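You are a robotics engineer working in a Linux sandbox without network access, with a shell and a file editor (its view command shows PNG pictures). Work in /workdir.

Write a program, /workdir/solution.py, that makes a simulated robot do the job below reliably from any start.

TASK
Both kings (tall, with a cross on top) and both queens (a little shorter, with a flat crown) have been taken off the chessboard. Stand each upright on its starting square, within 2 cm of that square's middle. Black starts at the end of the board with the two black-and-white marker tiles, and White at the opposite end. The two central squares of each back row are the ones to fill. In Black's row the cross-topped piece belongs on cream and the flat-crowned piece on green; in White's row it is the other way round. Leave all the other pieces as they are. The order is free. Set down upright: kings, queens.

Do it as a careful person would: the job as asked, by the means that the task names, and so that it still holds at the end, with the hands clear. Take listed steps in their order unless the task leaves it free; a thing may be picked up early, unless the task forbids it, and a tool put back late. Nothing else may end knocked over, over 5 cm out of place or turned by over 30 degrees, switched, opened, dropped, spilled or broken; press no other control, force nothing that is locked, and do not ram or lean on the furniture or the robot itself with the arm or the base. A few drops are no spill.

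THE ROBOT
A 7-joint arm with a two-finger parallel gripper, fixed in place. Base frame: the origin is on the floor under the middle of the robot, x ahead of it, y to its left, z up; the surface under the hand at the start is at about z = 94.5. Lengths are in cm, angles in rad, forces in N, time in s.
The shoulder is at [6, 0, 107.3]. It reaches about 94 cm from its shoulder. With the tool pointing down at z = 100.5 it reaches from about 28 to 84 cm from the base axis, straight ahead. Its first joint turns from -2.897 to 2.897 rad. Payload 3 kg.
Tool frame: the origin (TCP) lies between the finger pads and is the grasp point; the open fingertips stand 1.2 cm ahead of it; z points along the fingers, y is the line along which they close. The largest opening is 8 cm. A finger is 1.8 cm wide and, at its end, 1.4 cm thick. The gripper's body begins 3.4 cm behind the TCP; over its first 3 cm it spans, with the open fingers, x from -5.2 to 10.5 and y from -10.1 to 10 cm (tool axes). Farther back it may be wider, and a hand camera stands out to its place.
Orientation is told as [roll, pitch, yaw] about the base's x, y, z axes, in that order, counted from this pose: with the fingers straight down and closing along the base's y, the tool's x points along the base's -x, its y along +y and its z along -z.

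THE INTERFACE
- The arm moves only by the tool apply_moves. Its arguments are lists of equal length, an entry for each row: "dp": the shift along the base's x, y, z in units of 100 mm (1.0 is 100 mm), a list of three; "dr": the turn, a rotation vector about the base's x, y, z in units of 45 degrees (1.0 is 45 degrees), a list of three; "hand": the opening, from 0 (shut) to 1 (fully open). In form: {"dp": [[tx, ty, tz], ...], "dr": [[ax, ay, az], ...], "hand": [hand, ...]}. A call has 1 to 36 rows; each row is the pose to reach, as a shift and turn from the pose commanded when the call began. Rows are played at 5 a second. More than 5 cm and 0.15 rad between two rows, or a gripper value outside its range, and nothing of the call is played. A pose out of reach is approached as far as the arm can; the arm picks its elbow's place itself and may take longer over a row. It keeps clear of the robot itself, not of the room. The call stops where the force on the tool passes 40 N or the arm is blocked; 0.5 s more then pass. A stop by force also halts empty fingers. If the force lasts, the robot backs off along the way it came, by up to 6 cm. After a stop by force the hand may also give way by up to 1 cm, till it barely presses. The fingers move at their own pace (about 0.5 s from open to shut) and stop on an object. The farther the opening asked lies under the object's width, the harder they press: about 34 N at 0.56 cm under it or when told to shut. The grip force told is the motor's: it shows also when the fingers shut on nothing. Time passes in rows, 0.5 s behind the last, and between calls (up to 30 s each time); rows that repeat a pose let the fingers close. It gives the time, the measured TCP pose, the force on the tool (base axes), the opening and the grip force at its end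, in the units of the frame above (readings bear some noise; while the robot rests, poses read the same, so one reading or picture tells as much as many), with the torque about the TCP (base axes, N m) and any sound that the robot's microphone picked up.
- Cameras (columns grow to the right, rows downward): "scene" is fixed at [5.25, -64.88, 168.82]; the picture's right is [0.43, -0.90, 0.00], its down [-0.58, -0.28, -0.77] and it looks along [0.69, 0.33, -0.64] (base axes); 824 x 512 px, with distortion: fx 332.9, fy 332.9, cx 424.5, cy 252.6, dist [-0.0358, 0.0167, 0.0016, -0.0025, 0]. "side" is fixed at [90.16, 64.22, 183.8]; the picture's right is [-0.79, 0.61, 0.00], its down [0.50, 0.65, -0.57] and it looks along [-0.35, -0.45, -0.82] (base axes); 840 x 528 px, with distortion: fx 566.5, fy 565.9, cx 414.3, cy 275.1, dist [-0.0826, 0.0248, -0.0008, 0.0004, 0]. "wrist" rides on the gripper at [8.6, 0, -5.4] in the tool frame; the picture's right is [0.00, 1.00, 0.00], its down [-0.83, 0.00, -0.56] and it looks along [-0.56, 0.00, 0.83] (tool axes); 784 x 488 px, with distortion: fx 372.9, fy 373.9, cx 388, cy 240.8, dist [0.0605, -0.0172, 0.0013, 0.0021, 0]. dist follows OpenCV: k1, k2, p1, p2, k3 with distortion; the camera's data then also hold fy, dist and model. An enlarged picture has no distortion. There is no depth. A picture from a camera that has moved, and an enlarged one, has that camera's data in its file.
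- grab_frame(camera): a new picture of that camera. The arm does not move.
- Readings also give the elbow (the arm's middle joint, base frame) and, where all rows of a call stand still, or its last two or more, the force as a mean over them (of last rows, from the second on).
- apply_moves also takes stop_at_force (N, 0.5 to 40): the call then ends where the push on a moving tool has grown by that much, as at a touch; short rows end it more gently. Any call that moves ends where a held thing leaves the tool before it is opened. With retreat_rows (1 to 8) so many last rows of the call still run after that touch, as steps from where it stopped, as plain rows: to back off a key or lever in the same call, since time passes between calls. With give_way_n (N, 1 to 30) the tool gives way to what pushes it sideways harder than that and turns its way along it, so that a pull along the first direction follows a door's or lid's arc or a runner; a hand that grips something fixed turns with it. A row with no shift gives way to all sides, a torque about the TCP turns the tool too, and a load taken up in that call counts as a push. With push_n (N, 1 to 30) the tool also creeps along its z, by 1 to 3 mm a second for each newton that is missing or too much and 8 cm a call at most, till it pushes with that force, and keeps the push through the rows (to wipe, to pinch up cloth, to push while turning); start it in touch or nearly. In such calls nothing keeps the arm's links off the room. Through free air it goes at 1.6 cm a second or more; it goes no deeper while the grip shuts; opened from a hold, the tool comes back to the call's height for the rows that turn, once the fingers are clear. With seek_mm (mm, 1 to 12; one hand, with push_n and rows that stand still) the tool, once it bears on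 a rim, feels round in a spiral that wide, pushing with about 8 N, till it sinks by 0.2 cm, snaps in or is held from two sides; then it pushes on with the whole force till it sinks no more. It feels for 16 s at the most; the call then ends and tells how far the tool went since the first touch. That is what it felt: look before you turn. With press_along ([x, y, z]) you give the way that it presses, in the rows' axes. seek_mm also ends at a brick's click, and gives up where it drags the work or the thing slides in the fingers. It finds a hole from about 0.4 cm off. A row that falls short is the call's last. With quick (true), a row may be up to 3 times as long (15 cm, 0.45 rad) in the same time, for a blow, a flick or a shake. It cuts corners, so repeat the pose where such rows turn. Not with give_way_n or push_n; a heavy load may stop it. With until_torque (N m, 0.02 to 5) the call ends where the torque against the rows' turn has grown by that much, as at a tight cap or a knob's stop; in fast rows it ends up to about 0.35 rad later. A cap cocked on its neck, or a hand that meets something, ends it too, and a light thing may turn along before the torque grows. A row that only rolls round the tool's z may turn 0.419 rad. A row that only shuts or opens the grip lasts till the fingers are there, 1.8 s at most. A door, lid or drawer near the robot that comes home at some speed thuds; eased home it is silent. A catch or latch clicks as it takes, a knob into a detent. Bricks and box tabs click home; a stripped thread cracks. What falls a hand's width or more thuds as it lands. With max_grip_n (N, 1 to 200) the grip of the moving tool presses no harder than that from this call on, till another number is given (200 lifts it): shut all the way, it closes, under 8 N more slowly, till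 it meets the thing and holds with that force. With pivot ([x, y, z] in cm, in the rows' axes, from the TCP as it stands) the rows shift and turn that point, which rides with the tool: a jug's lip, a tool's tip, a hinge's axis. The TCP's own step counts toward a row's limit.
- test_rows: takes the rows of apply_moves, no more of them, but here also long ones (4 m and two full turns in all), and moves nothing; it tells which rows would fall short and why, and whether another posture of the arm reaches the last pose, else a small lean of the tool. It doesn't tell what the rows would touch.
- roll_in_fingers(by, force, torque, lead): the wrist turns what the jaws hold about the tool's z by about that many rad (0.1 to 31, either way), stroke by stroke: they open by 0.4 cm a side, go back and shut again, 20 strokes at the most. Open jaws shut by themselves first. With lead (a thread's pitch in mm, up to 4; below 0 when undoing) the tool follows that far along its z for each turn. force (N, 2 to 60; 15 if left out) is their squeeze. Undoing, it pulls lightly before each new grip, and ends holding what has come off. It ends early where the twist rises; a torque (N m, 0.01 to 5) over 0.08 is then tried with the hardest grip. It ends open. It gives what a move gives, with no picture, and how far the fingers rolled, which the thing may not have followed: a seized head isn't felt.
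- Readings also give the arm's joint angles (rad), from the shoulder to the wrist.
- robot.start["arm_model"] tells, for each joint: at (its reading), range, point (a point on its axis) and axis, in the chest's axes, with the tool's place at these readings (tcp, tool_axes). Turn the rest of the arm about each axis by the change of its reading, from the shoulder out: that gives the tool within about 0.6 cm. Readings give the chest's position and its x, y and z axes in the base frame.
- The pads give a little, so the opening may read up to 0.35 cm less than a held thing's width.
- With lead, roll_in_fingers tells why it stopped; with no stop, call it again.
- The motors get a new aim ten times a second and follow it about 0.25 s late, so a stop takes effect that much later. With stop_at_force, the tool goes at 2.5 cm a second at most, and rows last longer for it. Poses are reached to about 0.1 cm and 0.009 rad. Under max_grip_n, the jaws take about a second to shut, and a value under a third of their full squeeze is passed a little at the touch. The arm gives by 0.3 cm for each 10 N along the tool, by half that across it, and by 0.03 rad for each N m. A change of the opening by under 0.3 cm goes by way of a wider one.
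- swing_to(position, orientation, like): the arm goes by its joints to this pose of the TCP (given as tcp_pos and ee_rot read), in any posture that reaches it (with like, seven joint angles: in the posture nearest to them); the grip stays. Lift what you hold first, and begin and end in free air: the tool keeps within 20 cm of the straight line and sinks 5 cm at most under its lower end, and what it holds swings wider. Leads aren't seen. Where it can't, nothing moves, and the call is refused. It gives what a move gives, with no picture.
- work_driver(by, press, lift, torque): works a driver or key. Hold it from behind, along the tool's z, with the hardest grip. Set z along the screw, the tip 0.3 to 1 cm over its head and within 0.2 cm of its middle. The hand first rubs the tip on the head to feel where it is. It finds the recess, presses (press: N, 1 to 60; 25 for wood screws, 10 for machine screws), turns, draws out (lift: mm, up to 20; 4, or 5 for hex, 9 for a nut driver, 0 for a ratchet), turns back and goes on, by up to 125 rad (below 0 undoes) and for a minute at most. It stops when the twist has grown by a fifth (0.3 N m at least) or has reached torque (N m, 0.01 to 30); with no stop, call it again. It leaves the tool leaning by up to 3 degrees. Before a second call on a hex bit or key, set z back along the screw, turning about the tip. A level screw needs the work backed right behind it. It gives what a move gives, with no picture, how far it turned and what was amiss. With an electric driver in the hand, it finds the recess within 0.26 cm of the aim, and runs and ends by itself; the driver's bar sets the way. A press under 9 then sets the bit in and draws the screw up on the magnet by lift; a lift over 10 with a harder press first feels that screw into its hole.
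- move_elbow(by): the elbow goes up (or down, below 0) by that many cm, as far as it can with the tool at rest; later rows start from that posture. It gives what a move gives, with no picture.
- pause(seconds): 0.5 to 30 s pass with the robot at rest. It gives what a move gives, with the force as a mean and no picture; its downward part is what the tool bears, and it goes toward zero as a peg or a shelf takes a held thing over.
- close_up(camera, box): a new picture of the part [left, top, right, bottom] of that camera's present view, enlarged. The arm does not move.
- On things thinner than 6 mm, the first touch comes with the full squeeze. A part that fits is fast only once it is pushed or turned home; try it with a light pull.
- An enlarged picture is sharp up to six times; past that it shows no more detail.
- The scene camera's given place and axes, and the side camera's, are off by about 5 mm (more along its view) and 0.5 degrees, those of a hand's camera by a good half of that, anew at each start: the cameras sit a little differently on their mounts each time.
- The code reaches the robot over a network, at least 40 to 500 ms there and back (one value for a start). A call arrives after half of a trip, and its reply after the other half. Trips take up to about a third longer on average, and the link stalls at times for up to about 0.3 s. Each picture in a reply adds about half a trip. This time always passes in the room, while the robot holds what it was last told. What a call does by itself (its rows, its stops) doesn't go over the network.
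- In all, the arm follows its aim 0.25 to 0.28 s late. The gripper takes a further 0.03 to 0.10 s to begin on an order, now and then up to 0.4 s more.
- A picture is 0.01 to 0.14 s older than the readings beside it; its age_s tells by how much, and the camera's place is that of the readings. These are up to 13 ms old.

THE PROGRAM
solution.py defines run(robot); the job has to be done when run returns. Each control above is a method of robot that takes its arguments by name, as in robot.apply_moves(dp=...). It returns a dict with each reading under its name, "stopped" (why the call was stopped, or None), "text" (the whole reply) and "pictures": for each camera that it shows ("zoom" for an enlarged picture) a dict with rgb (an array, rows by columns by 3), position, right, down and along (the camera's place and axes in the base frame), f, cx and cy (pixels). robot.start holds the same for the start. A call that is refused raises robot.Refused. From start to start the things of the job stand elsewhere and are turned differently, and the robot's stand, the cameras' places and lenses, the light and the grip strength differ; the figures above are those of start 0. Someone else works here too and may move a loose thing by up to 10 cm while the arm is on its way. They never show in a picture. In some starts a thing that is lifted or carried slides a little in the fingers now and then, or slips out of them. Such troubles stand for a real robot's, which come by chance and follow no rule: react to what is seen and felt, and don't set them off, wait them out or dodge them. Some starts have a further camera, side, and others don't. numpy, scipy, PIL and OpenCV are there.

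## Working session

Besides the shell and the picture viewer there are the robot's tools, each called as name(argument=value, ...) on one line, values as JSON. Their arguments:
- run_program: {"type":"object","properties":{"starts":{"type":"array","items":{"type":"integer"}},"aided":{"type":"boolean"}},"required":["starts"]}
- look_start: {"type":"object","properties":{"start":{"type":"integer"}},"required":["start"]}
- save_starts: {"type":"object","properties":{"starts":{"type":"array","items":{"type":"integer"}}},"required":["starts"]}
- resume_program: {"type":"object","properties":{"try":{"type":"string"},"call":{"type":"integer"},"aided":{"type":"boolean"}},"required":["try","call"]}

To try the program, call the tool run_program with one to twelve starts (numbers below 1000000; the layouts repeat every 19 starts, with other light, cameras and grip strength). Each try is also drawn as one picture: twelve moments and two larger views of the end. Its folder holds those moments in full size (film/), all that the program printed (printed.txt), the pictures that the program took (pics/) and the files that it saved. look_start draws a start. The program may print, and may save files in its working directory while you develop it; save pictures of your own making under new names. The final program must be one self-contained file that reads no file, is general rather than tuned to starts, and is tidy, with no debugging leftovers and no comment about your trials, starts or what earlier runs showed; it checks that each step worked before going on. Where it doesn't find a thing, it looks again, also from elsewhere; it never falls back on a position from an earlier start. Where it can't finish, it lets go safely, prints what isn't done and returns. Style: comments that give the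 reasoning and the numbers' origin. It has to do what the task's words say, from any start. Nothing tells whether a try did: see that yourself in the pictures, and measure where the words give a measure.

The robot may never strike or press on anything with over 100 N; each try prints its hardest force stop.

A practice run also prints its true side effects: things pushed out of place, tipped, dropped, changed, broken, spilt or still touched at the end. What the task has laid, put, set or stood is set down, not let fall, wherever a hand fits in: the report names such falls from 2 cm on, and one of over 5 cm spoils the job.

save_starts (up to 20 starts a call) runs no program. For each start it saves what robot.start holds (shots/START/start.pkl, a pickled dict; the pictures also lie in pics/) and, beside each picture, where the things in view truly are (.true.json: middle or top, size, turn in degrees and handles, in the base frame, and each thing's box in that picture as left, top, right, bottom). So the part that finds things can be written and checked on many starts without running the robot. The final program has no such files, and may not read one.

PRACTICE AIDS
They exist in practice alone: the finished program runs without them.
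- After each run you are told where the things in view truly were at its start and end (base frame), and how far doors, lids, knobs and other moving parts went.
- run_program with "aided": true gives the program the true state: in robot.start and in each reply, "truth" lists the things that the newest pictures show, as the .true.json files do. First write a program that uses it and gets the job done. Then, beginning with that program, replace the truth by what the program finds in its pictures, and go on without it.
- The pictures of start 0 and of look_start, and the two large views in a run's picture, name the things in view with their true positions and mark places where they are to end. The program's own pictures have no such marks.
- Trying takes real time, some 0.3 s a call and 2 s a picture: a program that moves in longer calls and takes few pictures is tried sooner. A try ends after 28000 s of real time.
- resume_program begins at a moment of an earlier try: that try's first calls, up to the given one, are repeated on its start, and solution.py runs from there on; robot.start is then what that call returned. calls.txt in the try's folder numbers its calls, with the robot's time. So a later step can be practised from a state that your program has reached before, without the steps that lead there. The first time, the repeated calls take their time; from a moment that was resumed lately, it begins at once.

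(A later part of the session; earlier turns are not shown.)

```bash
cd /workdir && ls && cat build.sh && wc -l src/*.py && cat src/a_head.py src/b_geom.py src/c_v_view.py
```

```text
bak
base.py
build.sh
dev.py
dump.py
ed1.py
ed2.py
ed3.py
ed4.py
ed5.py
ed6.py
ed7.py
edit.py
exp1.py
kin.py
layouts.py
lg.sh
lib.py
overlay.py
pics
prof.py
runs
sheet.py
shots
slides.py
solution.py
src
start0
summ.py
t1.py
t10.py
t11.py
t12.py
t13.py
t14.py
t15.py
t16.py
t17.py
t18.py
t19.py
t2.py
t20.py
t21.py
t3.py
t4.py
t5.py
t6.py
t7.py
t8.py
t9.py
t_sag.py
tmp.png
unused.py
v
#!/bin/bash
cd /workdir
if [ "$1" = final ]; then cat src/[a-f]_*.py > solution.py; else cat src/[a-f]_*.py src/spy.py $2 > solution.py; fi
python3 -c "import ast;ast.parse(open('solution.py').read())" && wc -l solution.py
   45 src/a_head.py
  251 src/b_geom.py
   55 src/c_v_view.py
  150 src/c_w_board.py
  176 src/c_x_piece.py
  282 src/d_plan.py
  134 src/e_arm.py
  339 src/f_job.py
   69 src/spy.py
   22 src/x_grip.py
    6 src/x_look.py
   24 src/x_moved.py
   25 src/x_probe.py
   19 src/x_swing.py
   13 src/x_swing2.py
    6 src/x_swing3.py
   24 src/x_topple.py
   56 src/x_trial.py
   54 src/x_trial1.py
   34 src/x_watch.py
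 1784 total
"""Stand both kings and both queens on their starting squares.

The hand camera finds the board and the loose pieces, a model of the whole arm picks grips and
an order that touch nothing else, and every piece is looked at before it is taken, while it is
held and after it is let go.  Lengths are in cm, in the base frame; angles are in rad unless a
name or a comment says degrees.
"""
import functools
import itertools
from dataclasses import dataclass, field, replace

import cv2
import numpy as np
from scipy.optimize import least_squares
from scipy.spatial.transform import Rotation

UP = np.array([0.0, 0.0, 1.0])

# ---------------------------------------------------------------------------------------------
# The chess set (sizes measured in close pictures)
# ---------------------------------------------------------------------------------------------
TABLE_Z = 94.5          # from the robot's description; the board's measured height refines it
BOARD_RISE = 3.6        # playing surface above the table
SQUARE = 3.92           # pitch of the squares
FRAME = 18.2            # from the board's middle to the outside of its red frame

# Turned outlines as (height, radius).  The king's cross counts as its upright bar only.
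PROFILE = {
    "king": np.array([(0, 1.5), (0.2, 1.6), (0.4, 1.56), (0.45, 1.42), (0.7, 1.4), (0.76, 1.17),
                      (2, 0.87), (3.5, 0.59), (5, 0.49), (6, 0.54), (6.25, 0.77), (6.38, 0.86),
                      (6.55, 0.77), (6.75, 0.6), (7.3, 0.78), (7.72, 0.9), (8.1, 0.73),
                      (8.4, 0.22), (9.6, 0.2)]),
    "queen": np.array([(0, 1.5), (0.2, 1.6), (0.4, 1.56), (0.45, 1.42), (0.7, 1.4), (0.76, 1.17),
                       (2, 0.84), (3.5, 0.54), (5, 0.44), (6.3, 0.48), (6.7, 0.67), (6.82, 0.73),
                       (6.95, 0.7), (7.1, 0.66), (7.52, 0.84), (8.3, 1.11), (8.45, 1.06),
                       (8.6, 0.8)]),
}
# Balls (height, radius) that wrap a piece, for keeping clear of it.  "other" wraps any of the
# smaller pieces: the bishop is the tallest (7.9), and no head but a knight's is over 2 wide.
WRAP = {
    "king": [(0.6, 1.65), (2.2, 1.1), (3.6, 0.9), (5, 0.9), (6.4, 1.0), (7.7, 1.0), (9.05, 0.75)],
    "queen": [(0.6, 1.65), (2.2, 1.1), (3.6, 0.9), (5, 0.9), (6.4, 0.9), (7.9, 1.25)],
    "other": [(0.6, 1.55), (2.6, 1.3), (4.2, 1.2), (5.6, 1.2), (6.8, 1.15)],
}
LYING_DIP = 0.08        # a lying piece rests on foot and head, so its axis slopes down


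def unit(v):
    return v / np.maximum(np.linalg.norm(v, axis=-1, keepdims=True), 1e-9)


def heading(angle):
    """Level unit vector(s) at this angle from the base's x."""
    angle = np.asarray(angle, float)
    return np.stack([np.cos(angle), np.sin(angle), np.zeros_like(angle)], -1)


def turn(rotvec):
    return Rotation.from_rotvec(rotvec).as_matrix()


def box_distance(points, middle, half):
    """Distance of points from an axis-parallel box, negative inside."""
    out = np.abs(points - middle) - half
    return np.linalg.norm(np.maximum(out, 0), axis=-1) + np.minimum(out.max(-1), 0)


@dataclass(eq=False)
class Piece:
    colour: str
    kind: str
    foot: np.ndarray = None                                  # middle of its underside
    axis: np.ndarray = field(default_factory=UP.copy)        # from the foot to the top
    score: float = 0.0                                       # how well pictures bear it out

    @property
    def name(self):
        return f"{self.colour} {self.kind}"

    @property
    def standing(self):
        return self.axis[2] > 0.9

    def point(self, height):
        return self.foot + height * self.axis

    def overlaps(self, other):
        """Whether both are one and the same: two middles can't be nearer than a foot is wide."""
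        return np.linalg.norm((self.point(4) - other.point(4))[:2]) < 2.5

    def balls(self):
        return np.array([(*self.point(h), r) for h, r in WRAP[self.kind]])


@dataclass(eq=False)
class Board:
    """Its y axis runs from White's end to Black's, its x axis along the rows."""
    middle: np.ndarray
    yaw: float
    green: int = 0          # (file + row) % 2 of the green squares, both counted from 0
    empty: frozenset = frozenset()      # squares that were seen to be bare

    @property
    def axes(self):
        return turn(self.yaw * UP)

    @property
    def table_z(self):
        return self.middle[2] - BOARD_RISE

    def to_base(self, x, y):
        x, y = np.broadcast_arrays(x, y)
        return self.middle + np.stack([x, y, np.zeros(x.shape)], -1) @ self.axes.T

    def to_board(self, points):
        return (points - self.middle) @ self.axes

    def square(self, file, row):
        return self.to_base((file - 3.5) * SQUARE, (row - 3.5) * SQUARE)

    def home(self, piece):
        """White's king and Black's queen belong on green, the other two on cream."""
        row = 0 if piece.colour == "white" else 7
        on_green = (piece.colour == "white") == (piece.kind == "king")
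        file = next(f for f in (3, 4) if ((f + row) % 2 == self.green) == on_green)
        return self.square(file, row)

    def under(self, point):
        return np.abs(self.to_board(point)[:2]).max() < FRAME

    def distance(self, points):
        """Distance from the board's slab, taken to reach down to the table."""
        return box_distance(self.to_board(points), -2 * UP, np.array([FRAME, FRAME, 2.2]))

    def balls(self):
        """The other pieces: every square counts as taken unless it was seen bare."""
        free = self.empty | {(3, 0), (4, 0), (3, 7), (4, 7)}
        return np.vstack([Piece("", "other", self.square(*at)).balls()
                          for at in itertools.product(range(8), repeat=2) if at not in free])


# ---------------------------------------------------------------------------------------------
# The arm's shape and reach
# ---------------------------------------------------------------------------------------------
SHOULDER = np.array([6.0, 0.0, 107.3])
TOOL_DOWN = np.diag([-1.0, 1.0, -1.0])      # the tool's axes when its orientation reads zero
# Per joint: offset, length, twist (modified Denavit-Hartenberg), then the sign and the zero of
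# its reading.  They reproduce the points and axes in robot.start["arm_model"].
LINKS = [(0, 0, 0, 1, 0), (0, 0, -np.pi / 2, 1, 0), (0, 31.6, np.pi / 2, 1, 0),
         (8.25, 0, np.pi / 2, -1, 0), (-8.25, 38.4, -np.pi / 2, 1, 0),
         (0, 0, np.pi / 2, -1, np.pi), (8.8, 20.7, np.pi / 2, 1, np.pi)]
# The joints' ranges, less about 0.15 because the arm's own posture strays from the planned one.
# The shoulder leans back only as far as near grips need; the elbow ends where the arm is straight.
JOINT_MIN = np.array([-2.7, -1.0, -2.7, 0.47, -2.7, -0.42, -3.5])
JOINT_MAX = np.array([2.7, 1.6, 2.7, 2.88, 2.7, 2.97, 1.9])
# Balls (link, x, y, z, radius) around the links from the upper arm to the wrist, and boxes
# (middle, half size; tool axes) around the hand, fitted to the robot's outline in pictures.
ARM_BALLS = np.array([
    (1, 0, -13, 0, 6), (1, 0, -18, 0, 6), (2, 0, 0, -10, 6), (2, 2, 1.5, -6, 5.8),
    (2, 5, 3.5, -3, 5.8), (2, 8.25, 6, 0, 5.6), (2, 8.25, 2, 0, 5.6), (3, 0, 0, 2, 5.6),
    (3, 0, 0, 6, 5.6), (3, -4, 3, 3.5, 5.8), (3, -8.25, 6.5, 1, 5.8), (3, -8.25, 11, 0, 6),
    (4, 0, 0, -22, 6), (4, 0, 4, -18, 5.2), (4, 0, 2.5, -13, 5.2), (4, 0, 7.5, -13, 4),
    (4, 0, 4, -6.5, 5.2), (4, 0, 8.5, -7, 4), (4, 0, 8, 0, 5), (4, 0, 4, 0, 5.4),
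    (5, 0, 0, 1, 5.2), (5, 4.4, 0, 0, 5.2), (5, 8.8, 3.5, 0, 5), (5, 8.8, -1.5, 0, 5),
    (6, 0, 0, -13.2, 4.8), (6, 0, -6.4, -12.2, 3.4)])
HAND_BOXES = np.array([
    [(0, 0, -5), (2.2, 10.2, 1.6)], [(0, 0, -8.7), (3.2, 10.4, 2.3)],       # body
    [(-3.6, 0, -5.9), (1.6, 1.6, 2.5)],                                     # block on its back
    [(8.8, 0, -5.9), (2.0, 1.6, 2.1)], [(5.5, 0, -8), (2.5, 0.7, 3)]])      # camera and bracket
ARM_DOUBT = 0.5         # the links' places are less sure than the hand's
CORNERS = np.array(list(itertools.product((-1, 1), repeat=3)))


def hand_boxes(opening):
    """The hand's boxes with those of both pads and both fingers."""
    y = opening / 2
    fingers = [box for s in (-1, 1) for box in ([(0, s * (y + 0.7), 0.2), (0.9, 0.7, 1.0)],
                                                [(0, s * (y + 1.6), -2.1), (1.05, 1.0, 1.3)])]
    return np.concatenate([HAND_BOXES, fingers])


def link_frames(joints):
    """The seven links' frames (n, 7, 4, 4) for n postures; the last one is the tool's."""
    joints = np.atleast_2d(joints)
    frame = np.tile(np.eye(4), (len(joints), 1, 1))
    frame[:, :3, 3] = SHOULDER
    frames = []
    for (offset, length, twist, sign, zero), reading in zip(LINKS, joints.T):
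        c, s = np.cos(sign * reading + zero), np.sin(sign * reading + zero)
        ct, st = np.cos(twist), np.sin(twist)
        step = np.zeros_like(frame)
        step[:, 0, 0], step[:, 0, 1] = c, -s
        step[:, 1, 0], step[:, 1, 1] = s * ct, c * ct
        step[:, 2, 0], step[:, 2, 1] = s * st, c * st
        step[:, 1:3, 2] = -st, ct
        step[:, :, 3] = offset, -length * st, length * ct, 1
        frame = frame @ step
        frames.append(frame)
    return np.stack(frames, 1)


def bearing(points):
    """Direction of points as seen from the shoulder."""
    return np.arctan2(points[..., 1] - SHOULDER[1], points[..., 0] - SHOULDER[0])


def reach(points):
    return np.linalg.norm((points - SHOULDER)[..., :2], axis=-1)


def tool_axes(facing, lean):
    """The tool with its camera on the side `facing` and its fingertips swung up towards that
    side by `lean`.  The fingers always close along a level line, so they don't twist a piece."""
    facing, lean = np.broadcast_arrays(np.asarray(facing, float), np.asarray(lean, float))
    c, s = np.cos(lean)[..., None], np.sin(lean)[..., None]
    x, z = c * heading(facing) + s * UP, s * heading(facing) - c * UP
    return np.stack([x, np.cross(z, x), z], -1)


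def solve_arm(positions, axes):
    """Postures for n tool poses with the elbow straight up (joint 3 at zero), and for each
    whether it exists.  Damped least squares, begun from a half-stretched arm."""
    positions, axes = np.reshape(positions, (-1, 3)), np.reshape(axes, (-1, 3, 3))
    joints = np.tile([0.0, 0.3, 0, 1.5, 0, 1.2, 0], (len(positions), 1))
    joints[:, 0] = bearing(positions)
    roll = joints[:, 0] - np.arctan2(axes[:, 1, 1], axes[:, 0, 1]) + np.pi / 2
    low = (JOINT_MIN[6] + JOINT_MAX[6]) / 2 - np.pi
    joints[:, 6] = (roll - low) % (2 * np.pi) + low
    signs = np.array([link[3] for link in LINKS]) * [1, 1, 0, 1, 1, 1, 1]
    found = np.zeros(len(joints), bool)
    for _ in range(40):
        left = np.flatnonzero(~found)
        if not len(left):
            break
        frames = link_frames(joints[left])
        tcp, spin = frames[:, 6, :3, 3], frames[:, :, :3, 2] * signs[:, None]
        twist = Rotation.from_matrix(axes[left] @ frames[:, 6, :3, :3].transpose(0, 2, 1))
        # 30 cm of shift weigh as much as one radian.
        error = np.hstack([(positions[left] - tcp) / 30, twist.as_rotvec()])
        found[left] = np.linalg.norm(error, axis=1) < 0.001
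        slope = np.concatenate([np.cross(spin, tcp[:, None] - frames[:, :, :3, 3]) / 30, spin], 2)
        normal = slope.transpose(0, 2, 1) @ slope + 2e-4 * np.eye(6)
        step = (slope @ np.linalg.solve(normal, error[..., None]))[..., 0]
        step *= np.minimum(1, 0.3 / (np.abs(step).max(1, keepdims=True) + 1e-9))
        joints[left] = np.clip(joints[left] + step, JOINT_MIN, JOINT_MAX)
    return joints, found & (joints[:, 1] >= farthest_back(joints[:, 0]))


def farthest_back(first_joint):
    """How far the shoulder may lean back.  A mast stands behind the robot on its left, so the
    elbow has less room when the arm points to the front right."""
    return np.where((first_joint > -1.4) & (first_joint < -0.45), -0.82, JOINT_MIN[1])


def arm_centres(frames):
    links = frames[:, ARM_BALLS[:, 0].astype(int)]
    return (links[..., :3, :3] @ ARM_BALLS[:, 1:4, None])[..., 0] + links[..., :3, 3]


def body_points(joints, opening):
    """Per posture, points on the hand and in the arm, and how far the robot reaches round each."""
    frames, boxes = link_frames(joints), hand_boxes(opening)
    # Points along each box's long (y) edges, since an edge may meet the board between corners.
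    edges = np.vstack([CORNERS * [1, t, 1] for t in (1, 0.6, 0.2)])
    local = (boxes[:, None, 0] + boxes[:, None, 1] * edges).reshape(-1, 3)
    hand = local @ frames[:, 6, :3, :3].transpose(0, 2, 1) + frames[:, 6, None, :3, 3]
    return (np.concatenate([hand, arm_centres(frames)], 1),
            np.r_[np.zeros(len(local)), ARM_BALLS[:, 4] + ARM_DOUBT])


def lowest(joints):
    """Per posture, the height above the table of the robot's lowest part.  Within 30 cm of the
    shoulder there is only the upper arm, which can't get much higher and isn't counted."""
    points, radii = body_points(joints, 8.0)
    near = np.linalg.norm(points - SHOULDER, axis=-1) < 30
    return np.where(near & (radii > 0), np.inf, points[..., 2] - radii).min(1) - TABLE_Z


def room_from_ground(joints, opening, board):
    """Per posture, the least gap between the robot and the table or the board's slab."""
    points, radii = body_points(joints, opening)
    return (np.minimum(points[..., 2] - board.table_z, board.distance(points)) - radii).min(1)


def room_from_balls(joints, opening, balls):
    """Per posture, the least gap between the robot and any of the balls (x, y, z, radius)."""
    frames = link_frames(joints)
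    if not len(balls):
        return np.full(len(frames), np.inf)
    local = (balls[:, :3] - frames[:, 6, None, :3, 3]) @ frames[:, 6, :3, :3]
    hand = np.min([box_distance(local, *box) for box in hand_boxes(opening)], 0)
    centres = arm_centres(frames)
    squares = ((centres ** 2).sum(-1)[..., None] + (balls[:, :3] ** 2).sum(-1)
               - 2 * centres @ balls[:, :3].T)
    arm = (np.sqrt(np.maximum(squares, 0)) - ARM_BALLS[:, 4, None]).min(1)
    return (np.minimum(hand, arm - ARM_DOUBT) - balls[:, 3]).min(1)


# ---------------------------------------------------------------------------------------------
# Pictures
# ---------------------------------------------------------------------------------------------
def edge_field(log):
    """Per pixel, the direction across the edge there as a vector of twice its angle, so that it
    doesn't matter which side is lighter: in the steel table's glare a white piece is the darker.
    Its length goes from 0 in grain (slopes of 0.01) to 1 on a clear edge (0.1)."""
    down, right = np.gradient(cv2.GaussianBlur(log, (0, 0), 1.0), axis=(0, 1))
    doubled = np.dstack([(right ** 2 - down ** 2).mean(-1), (2 * right * down).mean(-1)])
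    return doubled / ((right ** 2 + down ** 2).mean(-1, keepdims=True) + 0.03 ** 2)


class View:
    """A picture of the hand camera, freed of its distortion, and the camera's place."""

    def __init__(self, picture, arm):
        self.focus = np.array([picture["f"], picture.get("fy", picture["f"])])
        self.centre = np.array([picture["cx"], picture["cy"]])
        lens = np.diag([*self.focus, 1.0])
        lens[:2, 2] = self.centre
        bend = np.array(picture.get("dist", np.zeros(5)), float)
        rgb = np.ascontiguousarray(picture["rgb"], np.uint8)
        self.told = (np.array(picture["position"], float),
                     np.array([picture[k] for k in ("right", "down", "along")], float).T)
        self.position, self.axes = self.told
        # Logarithms make contrasts the same in any light; the 12 keeps grain in the dark small.
        self.log = np.log(cv2.undistort(rgb, lens, bend).astype(np.float32) + 12)
        self.edges = edge_field(self.log)
        self.free = cv2.undistort(np.full(rgb.shape[:2], 255, np.uint8), lens, bend) // 255
        # The fingers hide what lies behind them; 0.3 wider covers the camera's error.
        for middle, half in hand_boxes(arm.width)[len(HAND_BOXES):]:
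            corners = arm.position + (middle + (half + 0.3) * CORNERS) @ arm.axes.T
            cv2.fillConvexPoly(self.free, cv2.convexHull(self.project(corners).astype(np.int32)), 0)
        self.free = cv2.erode(self.free, np.ones((5, 5)), borderValue=0)

    def remount(self, error):
        """Applies the camera's error on its mount: a shift and a turn in its own axes."""
        position, axes = self.told
        self.position, self.axes = position + axes @ error[:3], axes @ turn(error[3:])

    def project(self, points):
        """Pixels of points; those behind the camera land far outside the picture."""
        local = (points - self.position) @ self.axes
        pixels = local[..., :2] / np.maximum(local[..., 2:], 0.5) * self.focus + self.centre
        return np.where(local[..., 2:] > 0.5, pixels, -1e4)

    def sample(self, image, points):
        """The image's values where the points show, and whether they do."""
        pixels = self.project(points).astype(np.float32)
        rows = pixels.reshape(len(pixels), -1, 2)
        values = cv2.remap(image, rows, None, cv2.INTER_LINEAR)
        seen = cv2.remap(self.free, rows, None, cv2.INTER_NEAREST) > 0
        return values.reshape(pixels.shape[:-1] + image.shape[2:]), seen.reshape(pixels.shape[:-1])
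```

```bash
cd /workdir && cat src/c_w_board.py src/c_x_piece.py
```

```text
# ---------------------------------------------------------------------------------------------
# Finding the board
# ---------------------------------------------------------------------------------------------
FIELD = 4 * SQUARE                      # from the board's middle to the edge of its squares
TILE_ROW, TILE_RISE = 19.1, 1.3         # the marker tiles: from the middle, and above the squares
FARTHEST = 100                          # from the shoulder: nothing farther can be taken
SEARCH = [(-20.0, 115.0), (-105.0, 105.0)]      # the spans of x and y that are searched


def plane(x, y, z):
    """A grid of points: x grows along its columns and y along its rows."""
    return np.stack(np.broadcast_arrays(x[None, :], y[:, None], z), -1)


def mean_over_views(samples):
    """The mean of (values, seen) pairs over the views that see each point, else zero."""
    total = sum(values * seen for values, seen in samples)
    return (total / np.maximum(sum(seen * 1.0 for _, seen in samples), 1)).astype(np.float32)


def locate_board(views):
    """The board to about 1 cm and up to quarter turns: where a top view, pieced together from
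    all pictures, best matches green and cream checks in a red frame."""
    step = 0.5
    x, y = (np.arange(*span, step) for span in SEARCH)
    points = plane(x, y, TABLE_Z + BOARD_RISE)
    reds, checks = [], []
    for view in views:
        log, seen = view.sample(view.log, points)
        reds.append((np.clip(log[..., 0] - log[..., 1:].max(-1) - 0.3, 0, 0.5) * 2, seen))
        light = log[..., 0]     # green is darkest in the red channel
        checks.append((np.clip(light - cv2.GaussianBlur(light, (0, 0), 5), -0.5, 0.5) * 2, seen))
    red, check = mean_over_views(reds), mean_over_views(checks)
    offsets = np.arange(-54, 55) * step
    best = (0.6, None)          # the board scores 1.1 or more, anything else under 0.4
    for yaw in np.radians(np.arange(0, 90, 2)):
        local = plane(offsets, offsets, 0.0) @ turn(yaw * UP)
        out = np.abs(local).max(-1)
        frame, field_ = (out > FIELD) & (out < FRAME), out < FIELD
        squares = np.sign(np.sin(np.pi * local[..., :2] / SQUARE).prod(-1)) * field_
        score = (cv2.filter2D(red, -1, frame / frame.sum() - field_ / field_.sum())
                 + np.abs(cv2.filter2D(check, -1, squares / field_.sum())))
        row, column = np.unravel_index(score.argmax(), score.shape)
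        if score[row, column] > best[0]:
            best = score[row, column], Board(points[row, column], yaw)
    return best[1]


def find_corners(view, board):
    """Inner corners of the checks that no piece hides: their places on the board, and pixels."""
    step, arm, play = 0.1, 8, 14        # cm a cell; cells to a pattern's edge; cells of search
    offsets = np.arange(-arm - play, arm + play + 1) * step
    ramp = np.clip(np.arange(-arm, arm + 1) / 1.5, -1, 1)
    pattern = np.outer(ramp, ramp).astype(np.float32)
    places, pixels = [], []
    for x, y in itertools.product(np.arange(-3, 4) * SQUARE, repeat=2):
        points = board.to_base(x + offsets, y + offsets[:, None])
        patch, seen = view.sample(view.log[..., 0], points)
        match = np.abs(cv2.matchTemplate(np.exp(patch), pattern, cv2.TM_CCOEFF_NORMED))
        match *= cv2.erode(seen.astype(np.uint8), np.ones(pattern.shape))[arm:-arm, arm:-arm]
        row, column = np.unravel_index(match.argmax(), match.shape)
        if match[row, column] > 0.9 and 0 < min(row, column) and max(row, column) < 2 * play:
            # The top of a parabola through the best match and its two neighbours.
            tops = [(c - a) / (2 * (2 * b - a - c) + 1e-6) for a, b, c in
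                    (match[row, column - 1:column + 2], match[row - 1:row + 2, column])]
            shift = (np.array([column, row]) + tops - play) * step
            places.append((x, y))
            pixels.append(view.project(board.to_base(x + shift[0], y + shift[1])))
    return np.reshape(places, (-1, 2)), np.reshape(pixels, (-1, 2))


def measure_board(views, board):
    """Fits the board's place and the camera's error on its mount to the corners in all views.
    Returns both, or None if the pictures don't bear the board out."""
    start, values = board, np.zeros(10)
    # The mount is off by about 0.3 cm and 0.3 degrees; the board's place is left free.
    doubt = np.array([50, 50, 50, 50, 0.3, 0.3, 0.3, 0.005, 0.005, 0.005])

    def apply(values):
        for view in views:
            view.remount(values[4:])
        return replace(start, middle=start.middle + values[:3], yaw=start.yaw + values[3])

    def misses(values):
        board = apply(values)
        return np.concatenate([(view.project(board.to_base(*places.T)) - pixels).ravel()
                               for view, (places, pixels) in zip(views, corners)])

    for _ in range(2):      # the second search starts from the first fit, so it finds more
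        corners = [find_corners(view, board) for view in views]
        if sum(len(places) >= 10 for places, _ in corners) < 2:
            return None
        values = least_squares(lambda v: np.r_[misses(v) / 0.4, v / doubt], values,
                               loss="soft_l1", x_scale=[1, 1, 1, 0.03] + [1] * 3 + [0.03] * 3).x
        board = apply(values)
    return (board, values[4:]) if np.median(np.abs(misses(values))) < 1.0 else None


def board_in_place(view, board):
    """From above a back row ten or more corners show within 2 pixels of their places; with the
    board shifted by half a square, none do."""
    places, pixels = find_corners(view, board)
    misses = np.linalg.norm(view.project(board.to_base(*places.T)) - pixels, axis=1)
    return (misses < 7).sum() >= 4


def tile_score(view, board):
    """How clearly a marker tile, a black square ring in a white one, shows along Black's end:
    the contrast of the two rings on the tile's second weakest side, for a piece may hide one."""
    step = 0.1
    points = board.to_base(np.arange(-24, 24, step), TILE_ROW + np.arange(-5, 5, step)[:, None])
    white, seen = view.sample(view.log.min(-1), points + TILE_RISE * UP)
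    side = np.zeros((63, 63), np.float32)       # the tile is 6.2 wide, each of its rings 0.6
    side[1:5, 12:51], side[7:11, 12:51] = 1 / 156, -1 / 156
    sides = [cv2.matchTemplate(white, np.rot90(side, k).copy(), cv2.TM_CCORR) for k in range(4)]
    whole = cv2.erode(seen.astype(np.uint8), np.ones((41, 41)))[31:-31, 31:-31]
    return float((np.sort(sides, 0)[1] * whole).max())


def read_board(views, board):
    """Turns the board's axes so that Black's end is the one with the tiles, and notes which
    squares are green and which are bare.  None if no end clearly has the tiles."""
    turned = [replace(board, yaw=board.yaw + k * np.pi / 2) for k in range(4)]
    scores = [max(tile_score(view, option) for view in views) for option in turned]
    if max(scores) < max(0.6, 1.3 * sorted(scores)[-2]):      # tiles score 1.5 or more
        return None
    board = turned[int(np.argmax(scores))]
    squares = np.array(list(itertools.product(range(8), repeat=2)))
    parity = squares.sum(1) % 2
    # Points that even a pawn's foot would cover.
    ring = np.vstack([r * heading(np.arange(12) * np.pi / 6) for r in (0.5, 0.85, 1.2)])
    points = board.square(*squares.T)[:, None] + ring
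    bare, lighter = np.zeros(64, bool), 0.0
    for view in views:
        log, seen = view.sample(view.log, points)
        seen, colour = seen.all(1), np.median(log, 1)
        even = seen & (np.ptp(log.mean(-1), axis=1) < 0.15)
        if min((even & (parity == p)).sum() for p in (0, 1)) < 4:
            continue
        # Most even squares are bare, so their median is the square's own colour in this light.
        own = np.array([np.median(colour[even & (parity == p)], 0) for p in (0, 1)])
        lighter += own[1].mean() - own[0].mean()
        off = colour - own[parity]
        bare |= even & (np.abs(off.mean(1)) < 0.3) & (np.ptp(off, axis=1) < 0.08)
    if not lighter:
        return None
    empty = frozenset(map(tuple, squares[bare].tolist()))
    return replace(board, green=int(lighter < 0), empty=empty)


# ---------------------------------------------------------------------------------------------
# Finding pieces by their outlines
# ---------------------------------------------------------------------------------------------
def doubled(tangents):
    """Directions across an outline with these tangents, in the form of `edge_field`."""
    x, y = unit(tangents).T
    return np.c_[y ** 2 - x ** 2, -2 * x * y]


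def outline(piece, view, count):
    """Points of the piece that make up its outline in this view, their heights along it, and
    the directions across the outline.  None if the piece is out of the picture."""
    across = unit(np.cross(piece.axis, piece.foot - view.position))
    angles = np.arange(32)[:, None] * np.pi / 16
    circle = np.cos(angles) * across + np.sin(angles) * np.cross(piece.axis, across)
    heights, radii = PROFILE[piece.kind].T
    rings = piece.point(heights[:, None, None]) + radii[:, None, None] * circle
    pixels = view.project(rings)
    low, high = pixels.min((0, 1)), pixels.max((0, 1))
    if low.min() < -400 or high.min() < -50 or (low > np.add(view.free.shape[::-1], 50)).any():
        return None
    # The body is drawn enlarged, slice by slice, and its border is traced.
    scale = 280 / (high - low).max()
    canvas = np.zeros((300, 300), np.uint8)
    drawn = np.rint((pixels - low) * scale + 10).astype(np.int32)
    for lower, upper in zip(drawn, drawn[1:]):
        cv2.fillConvexPoly(canvas, cv2.convexHull(np.vstack([lower, upper])), 1)
    border = cv2.findContours(canvas, cv2.RETR_EXTERNAL, cv2.CHAIN_APPROX_NONE)[0][0][:, 0]
    at = np.arange(count) * len(border) // count
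    tangents = border[(at + 5) % len(border)] - border[at - 5]
    border = (border[at] - 10) / scale + low
    # Each point of the border lies as deep as the nearest point of the rings.
    nearest = ((border[:, None] - pixels.reshape(-1, 2)) ** 2).sum(-1).argmin(1)
    depths = (rings.reshape(-1, 3)[nearest] - view.position) @ view.axes[:, 2]
    rays = np.c_[(border - view.centre) / view.focus, np.ones(count)] @ view.axes.T
    points = view.position + depths[:, None] * rays
    return points, (points - piece.foot) @ piece.axis, doubled(tangents)


def agreement(piece, view, trials, count):
    """For trial changes (n, 6) of the piece's foot and axis: how well the picture's edges run
    along its outline (1 all round, about 0 by chance), and the share of it that is in sight."""
    found = outline(piece, view, count)
    if found is None:
        return np.zeros((2, len(trials)))
    points, heights, across = found
    edges, seen = view.sample(view.edges, points + trials[:, None, :3]
                              + heights[:, None] * trials[:, None, 3:])
    return np.array([((edges * across).sum(-1) * seen).mean(1), seen.mean(1)])


def fit(piece, views, moves, stiffness=0.0):
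    """The piece moved to where its outline fits best, with its score.  Each row of `moves` is
    the largest change of foot and axis to try in one direction; ever finer grids span them.
    Each cm that the foot moves has to gain `stiffness` in score."""
    count = 31 if len(moves) == 2 else 15
    steps = np.array(list(itertools.product(np.linspace(-1, 1, count), repeat=len(moves))))
    first = piece.foot
    for share in (1, 0.25, 0.08):
        trials = share * steps @ moves
        total, seen = sum(agreement(piece, view, trials, 80) for view in views)
        scores = total / np.maximum(seen, 0.8)      # a fifth of it may be out of sight
        moved = np.linalg.norm(piece.foot + trials[:, :3] - first, axis=1)
        best = np.argmax(scores - stiffness * moved)
        piece = replace(piece, foot=piece.foot + trials[best, :3],
                        axis=unit(piece.axis + trials[best, 3:]), score=scores[best])
    return piece


def fit_resting(piece, views):
    """A piece at rest is sought up to 1.2 from where it is thought to be, well short of the next
    square; a lying one may also be turned about its middle."""
    moves = 1.2 * np.eye(2, 6)
    if not piece.standing:
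        aside = 0.12 * np.cross(UP, piece.axis)
        moves = np.vstack([moves, np.r_[-4.3 * aside, aside]])
    return fit(piece, views, moves)


def fit_held(piece, view, arm):
    """A held piece may have slid along itself and swung about the pads.  One view tells these
    apart only roughly, so it takes clear edges to move the piece."""
    lever = (arm.position - piece.foot) @ piece.axis
    sideways, forward = arm.axes[:, 1], unit(np.cross(arm.axes[:, 1], piece.axis))
    swings = [np.r_[-lever * way, way] * angle for way, angle in ((forward, 0.15), (sideways, 0.1))]
    return fit(piece, [view], np.array([np.r_[1.7 * piece.axis, 0, 0, 0], *swings]), 0.12)


def lightness(piece, views):
    """The median grey level (0 to 255) down the middle of the piece."""
    points = piece.point(np.linspace(0.5, 8, 16)[:, None])
    levels = [log[seen].mean(-1) for log, seen in (view.sample(view.log, points) for view in views)]
    return np.exp(np.median(np.concatenate(levels))) - 12


def identify(guess, views):
    """The king or queen that best explains the views near a guess; a lying one may also be the
    other way round.  Black pieces read under 50 in any light, white ones over 90."""
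    options = [replace(guess, kind=kind) for kind in PROFILE]
    if not guess.standing:
        back = guess.axis * [-1, -1, 1]
        options += [replace(p, foot=p.point(4.3) - 4.3 * back, axis=back) for p in options]
    piece = max((fit_resting(option, views) for option in options), key=lambda p: p.score)
    if piece.score > 0:
        piece.colour = "white" if lightness(piece, views) > 66 else "black"
    return piece


def peaks(scores, points, board):
    """Up to eight best spots of a map that lie beside the board, in reach and 3 cm apart."""
    scores = scores * (board.distance(points) > 1) * (reach(points) < FARTHEST)
    for _ in range(8):
        at = np.unravel_index(scores.argmax(), scores.shape)
        if scores[at] > 0.3:        # clutter gets this far, so each spot is looked at closely
            yield at
        scores[np.linalg.norm(points - points[at], axis=-1) < 3] = 0


def scan_standing(views, board):
    """Guesses at pieces that stand on the table: each kind's outline is tried every 0.3 cm."""
    step, cell = 0.3, 27        # the outline is drawn anew every 27 steps
    feet = plane(*(np.arange(*span, step) for span in SEARCH), board.table_z)
    best = np.zeros(feet.shape[:2])
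    for kind in PROFILE:
        total, weight = np.zeros((2,) + feet.shape[:2])
        for view in views:
            maps = np.zeros((2,) + feet.shape[:2], np.float32)
            for r, c in itertools.product(*(range(0, n, cell) for n in feet.shape[:2])):
                part = feet[r:r + cell, c:c + cell]
                middle = part.mean((0, 1))
                # Beyond 75 cm a stem is under 5 pixels wide.
                if reach(middle) < FARTHEST + 5 and np.linalg.norm(middle - view.position) < 75:
                    shifts = (part - middle).reshape(-1, 3)
                    found = agreement(Piece("", kind, middle), view, np.c_[shifts, 0 * shifts], 40)
                    maps[:, r:r + cell, c:c + cell] = found.reshape(2, *part.shape[:2])
            usable = maps[1] > 0.6
            total += cv2.dilate(maps[0], np.ones((3, 3))) * usable      # a view may be a step off
            weight += maps[1] * usable
        best = np.maximum(best, total / (weight + 0.3))     # several views count more than one
    return [Piece("", "king", feet[at], score=best[at]) for at in peaks(best, feet, board)]


def scan_lying(views, board):
    """Guesses at pieces that lie on the table: their side outline is tried every 5 degrees on a
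    top view at the height of their axis."""
    step, half = 0.15, 34
    points = plane(*(np.arange(*span, step) for span in SEARCH), board.table_z + 1.25)
    samples = []
    for view in views:
        log, seen = view.sample(view.log, points)
        # Only within 50 degrees of straight down does a lying piece keep its outline.
        steep = unit(view.position - points)[..., 2] > 0.64
        samples.append((edge_field(log), (seen & steep)[..., None]))
    edges = mean_over_views(samples)
    heights = np.linspace(0.1, 8.3, 42)
    radii = np.mean([np.interp(heights, *profile.T) for profile in PROFILE.values()], 0)
    end = np.linspace(-1.4, 1.4, 15)
    sides = [np.c_[heights, radii], np.c_[heights, -radii], np.c_[0 * end, end]]
    shape = np.vstack(sides) - (4.3, 0)
    tangents = np.vstack([np.gradient(side, axis=0) for side in sides])
    best, angles = np.zeros((2,) + points.shape[:2])
    for angle in np.radians(np.arange(0, 360, 5)):
        spin = turn(angle * UP)[:2, :2]
        pattern = np.zeros((2 * half + 1, 2 * half + 1, 2), np.float32)
        columns, rows = np.rint(shape @ spin.T / step).astype(int).T + half
        pattern[rows, columns] = doubled(tangents @ spin.T) / len(shape)
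        scores = sum(cv2.filter2D(edges[..., k], -1, pattern[..., k]) for k in (0, 1))
        angles[scores > best] = angle
        best = np.maximum(best, scores)
    guesses = []
    for at in peaks(best, points, board):
        axis = np.cos(LYING_DIP) * heading(angles[at]) - np.sin(LYING_DIP) * UP
        guesses.append(Piece("", "king", points[at] - 4.3 * axis, axis, best[at]))
    return guesses
```

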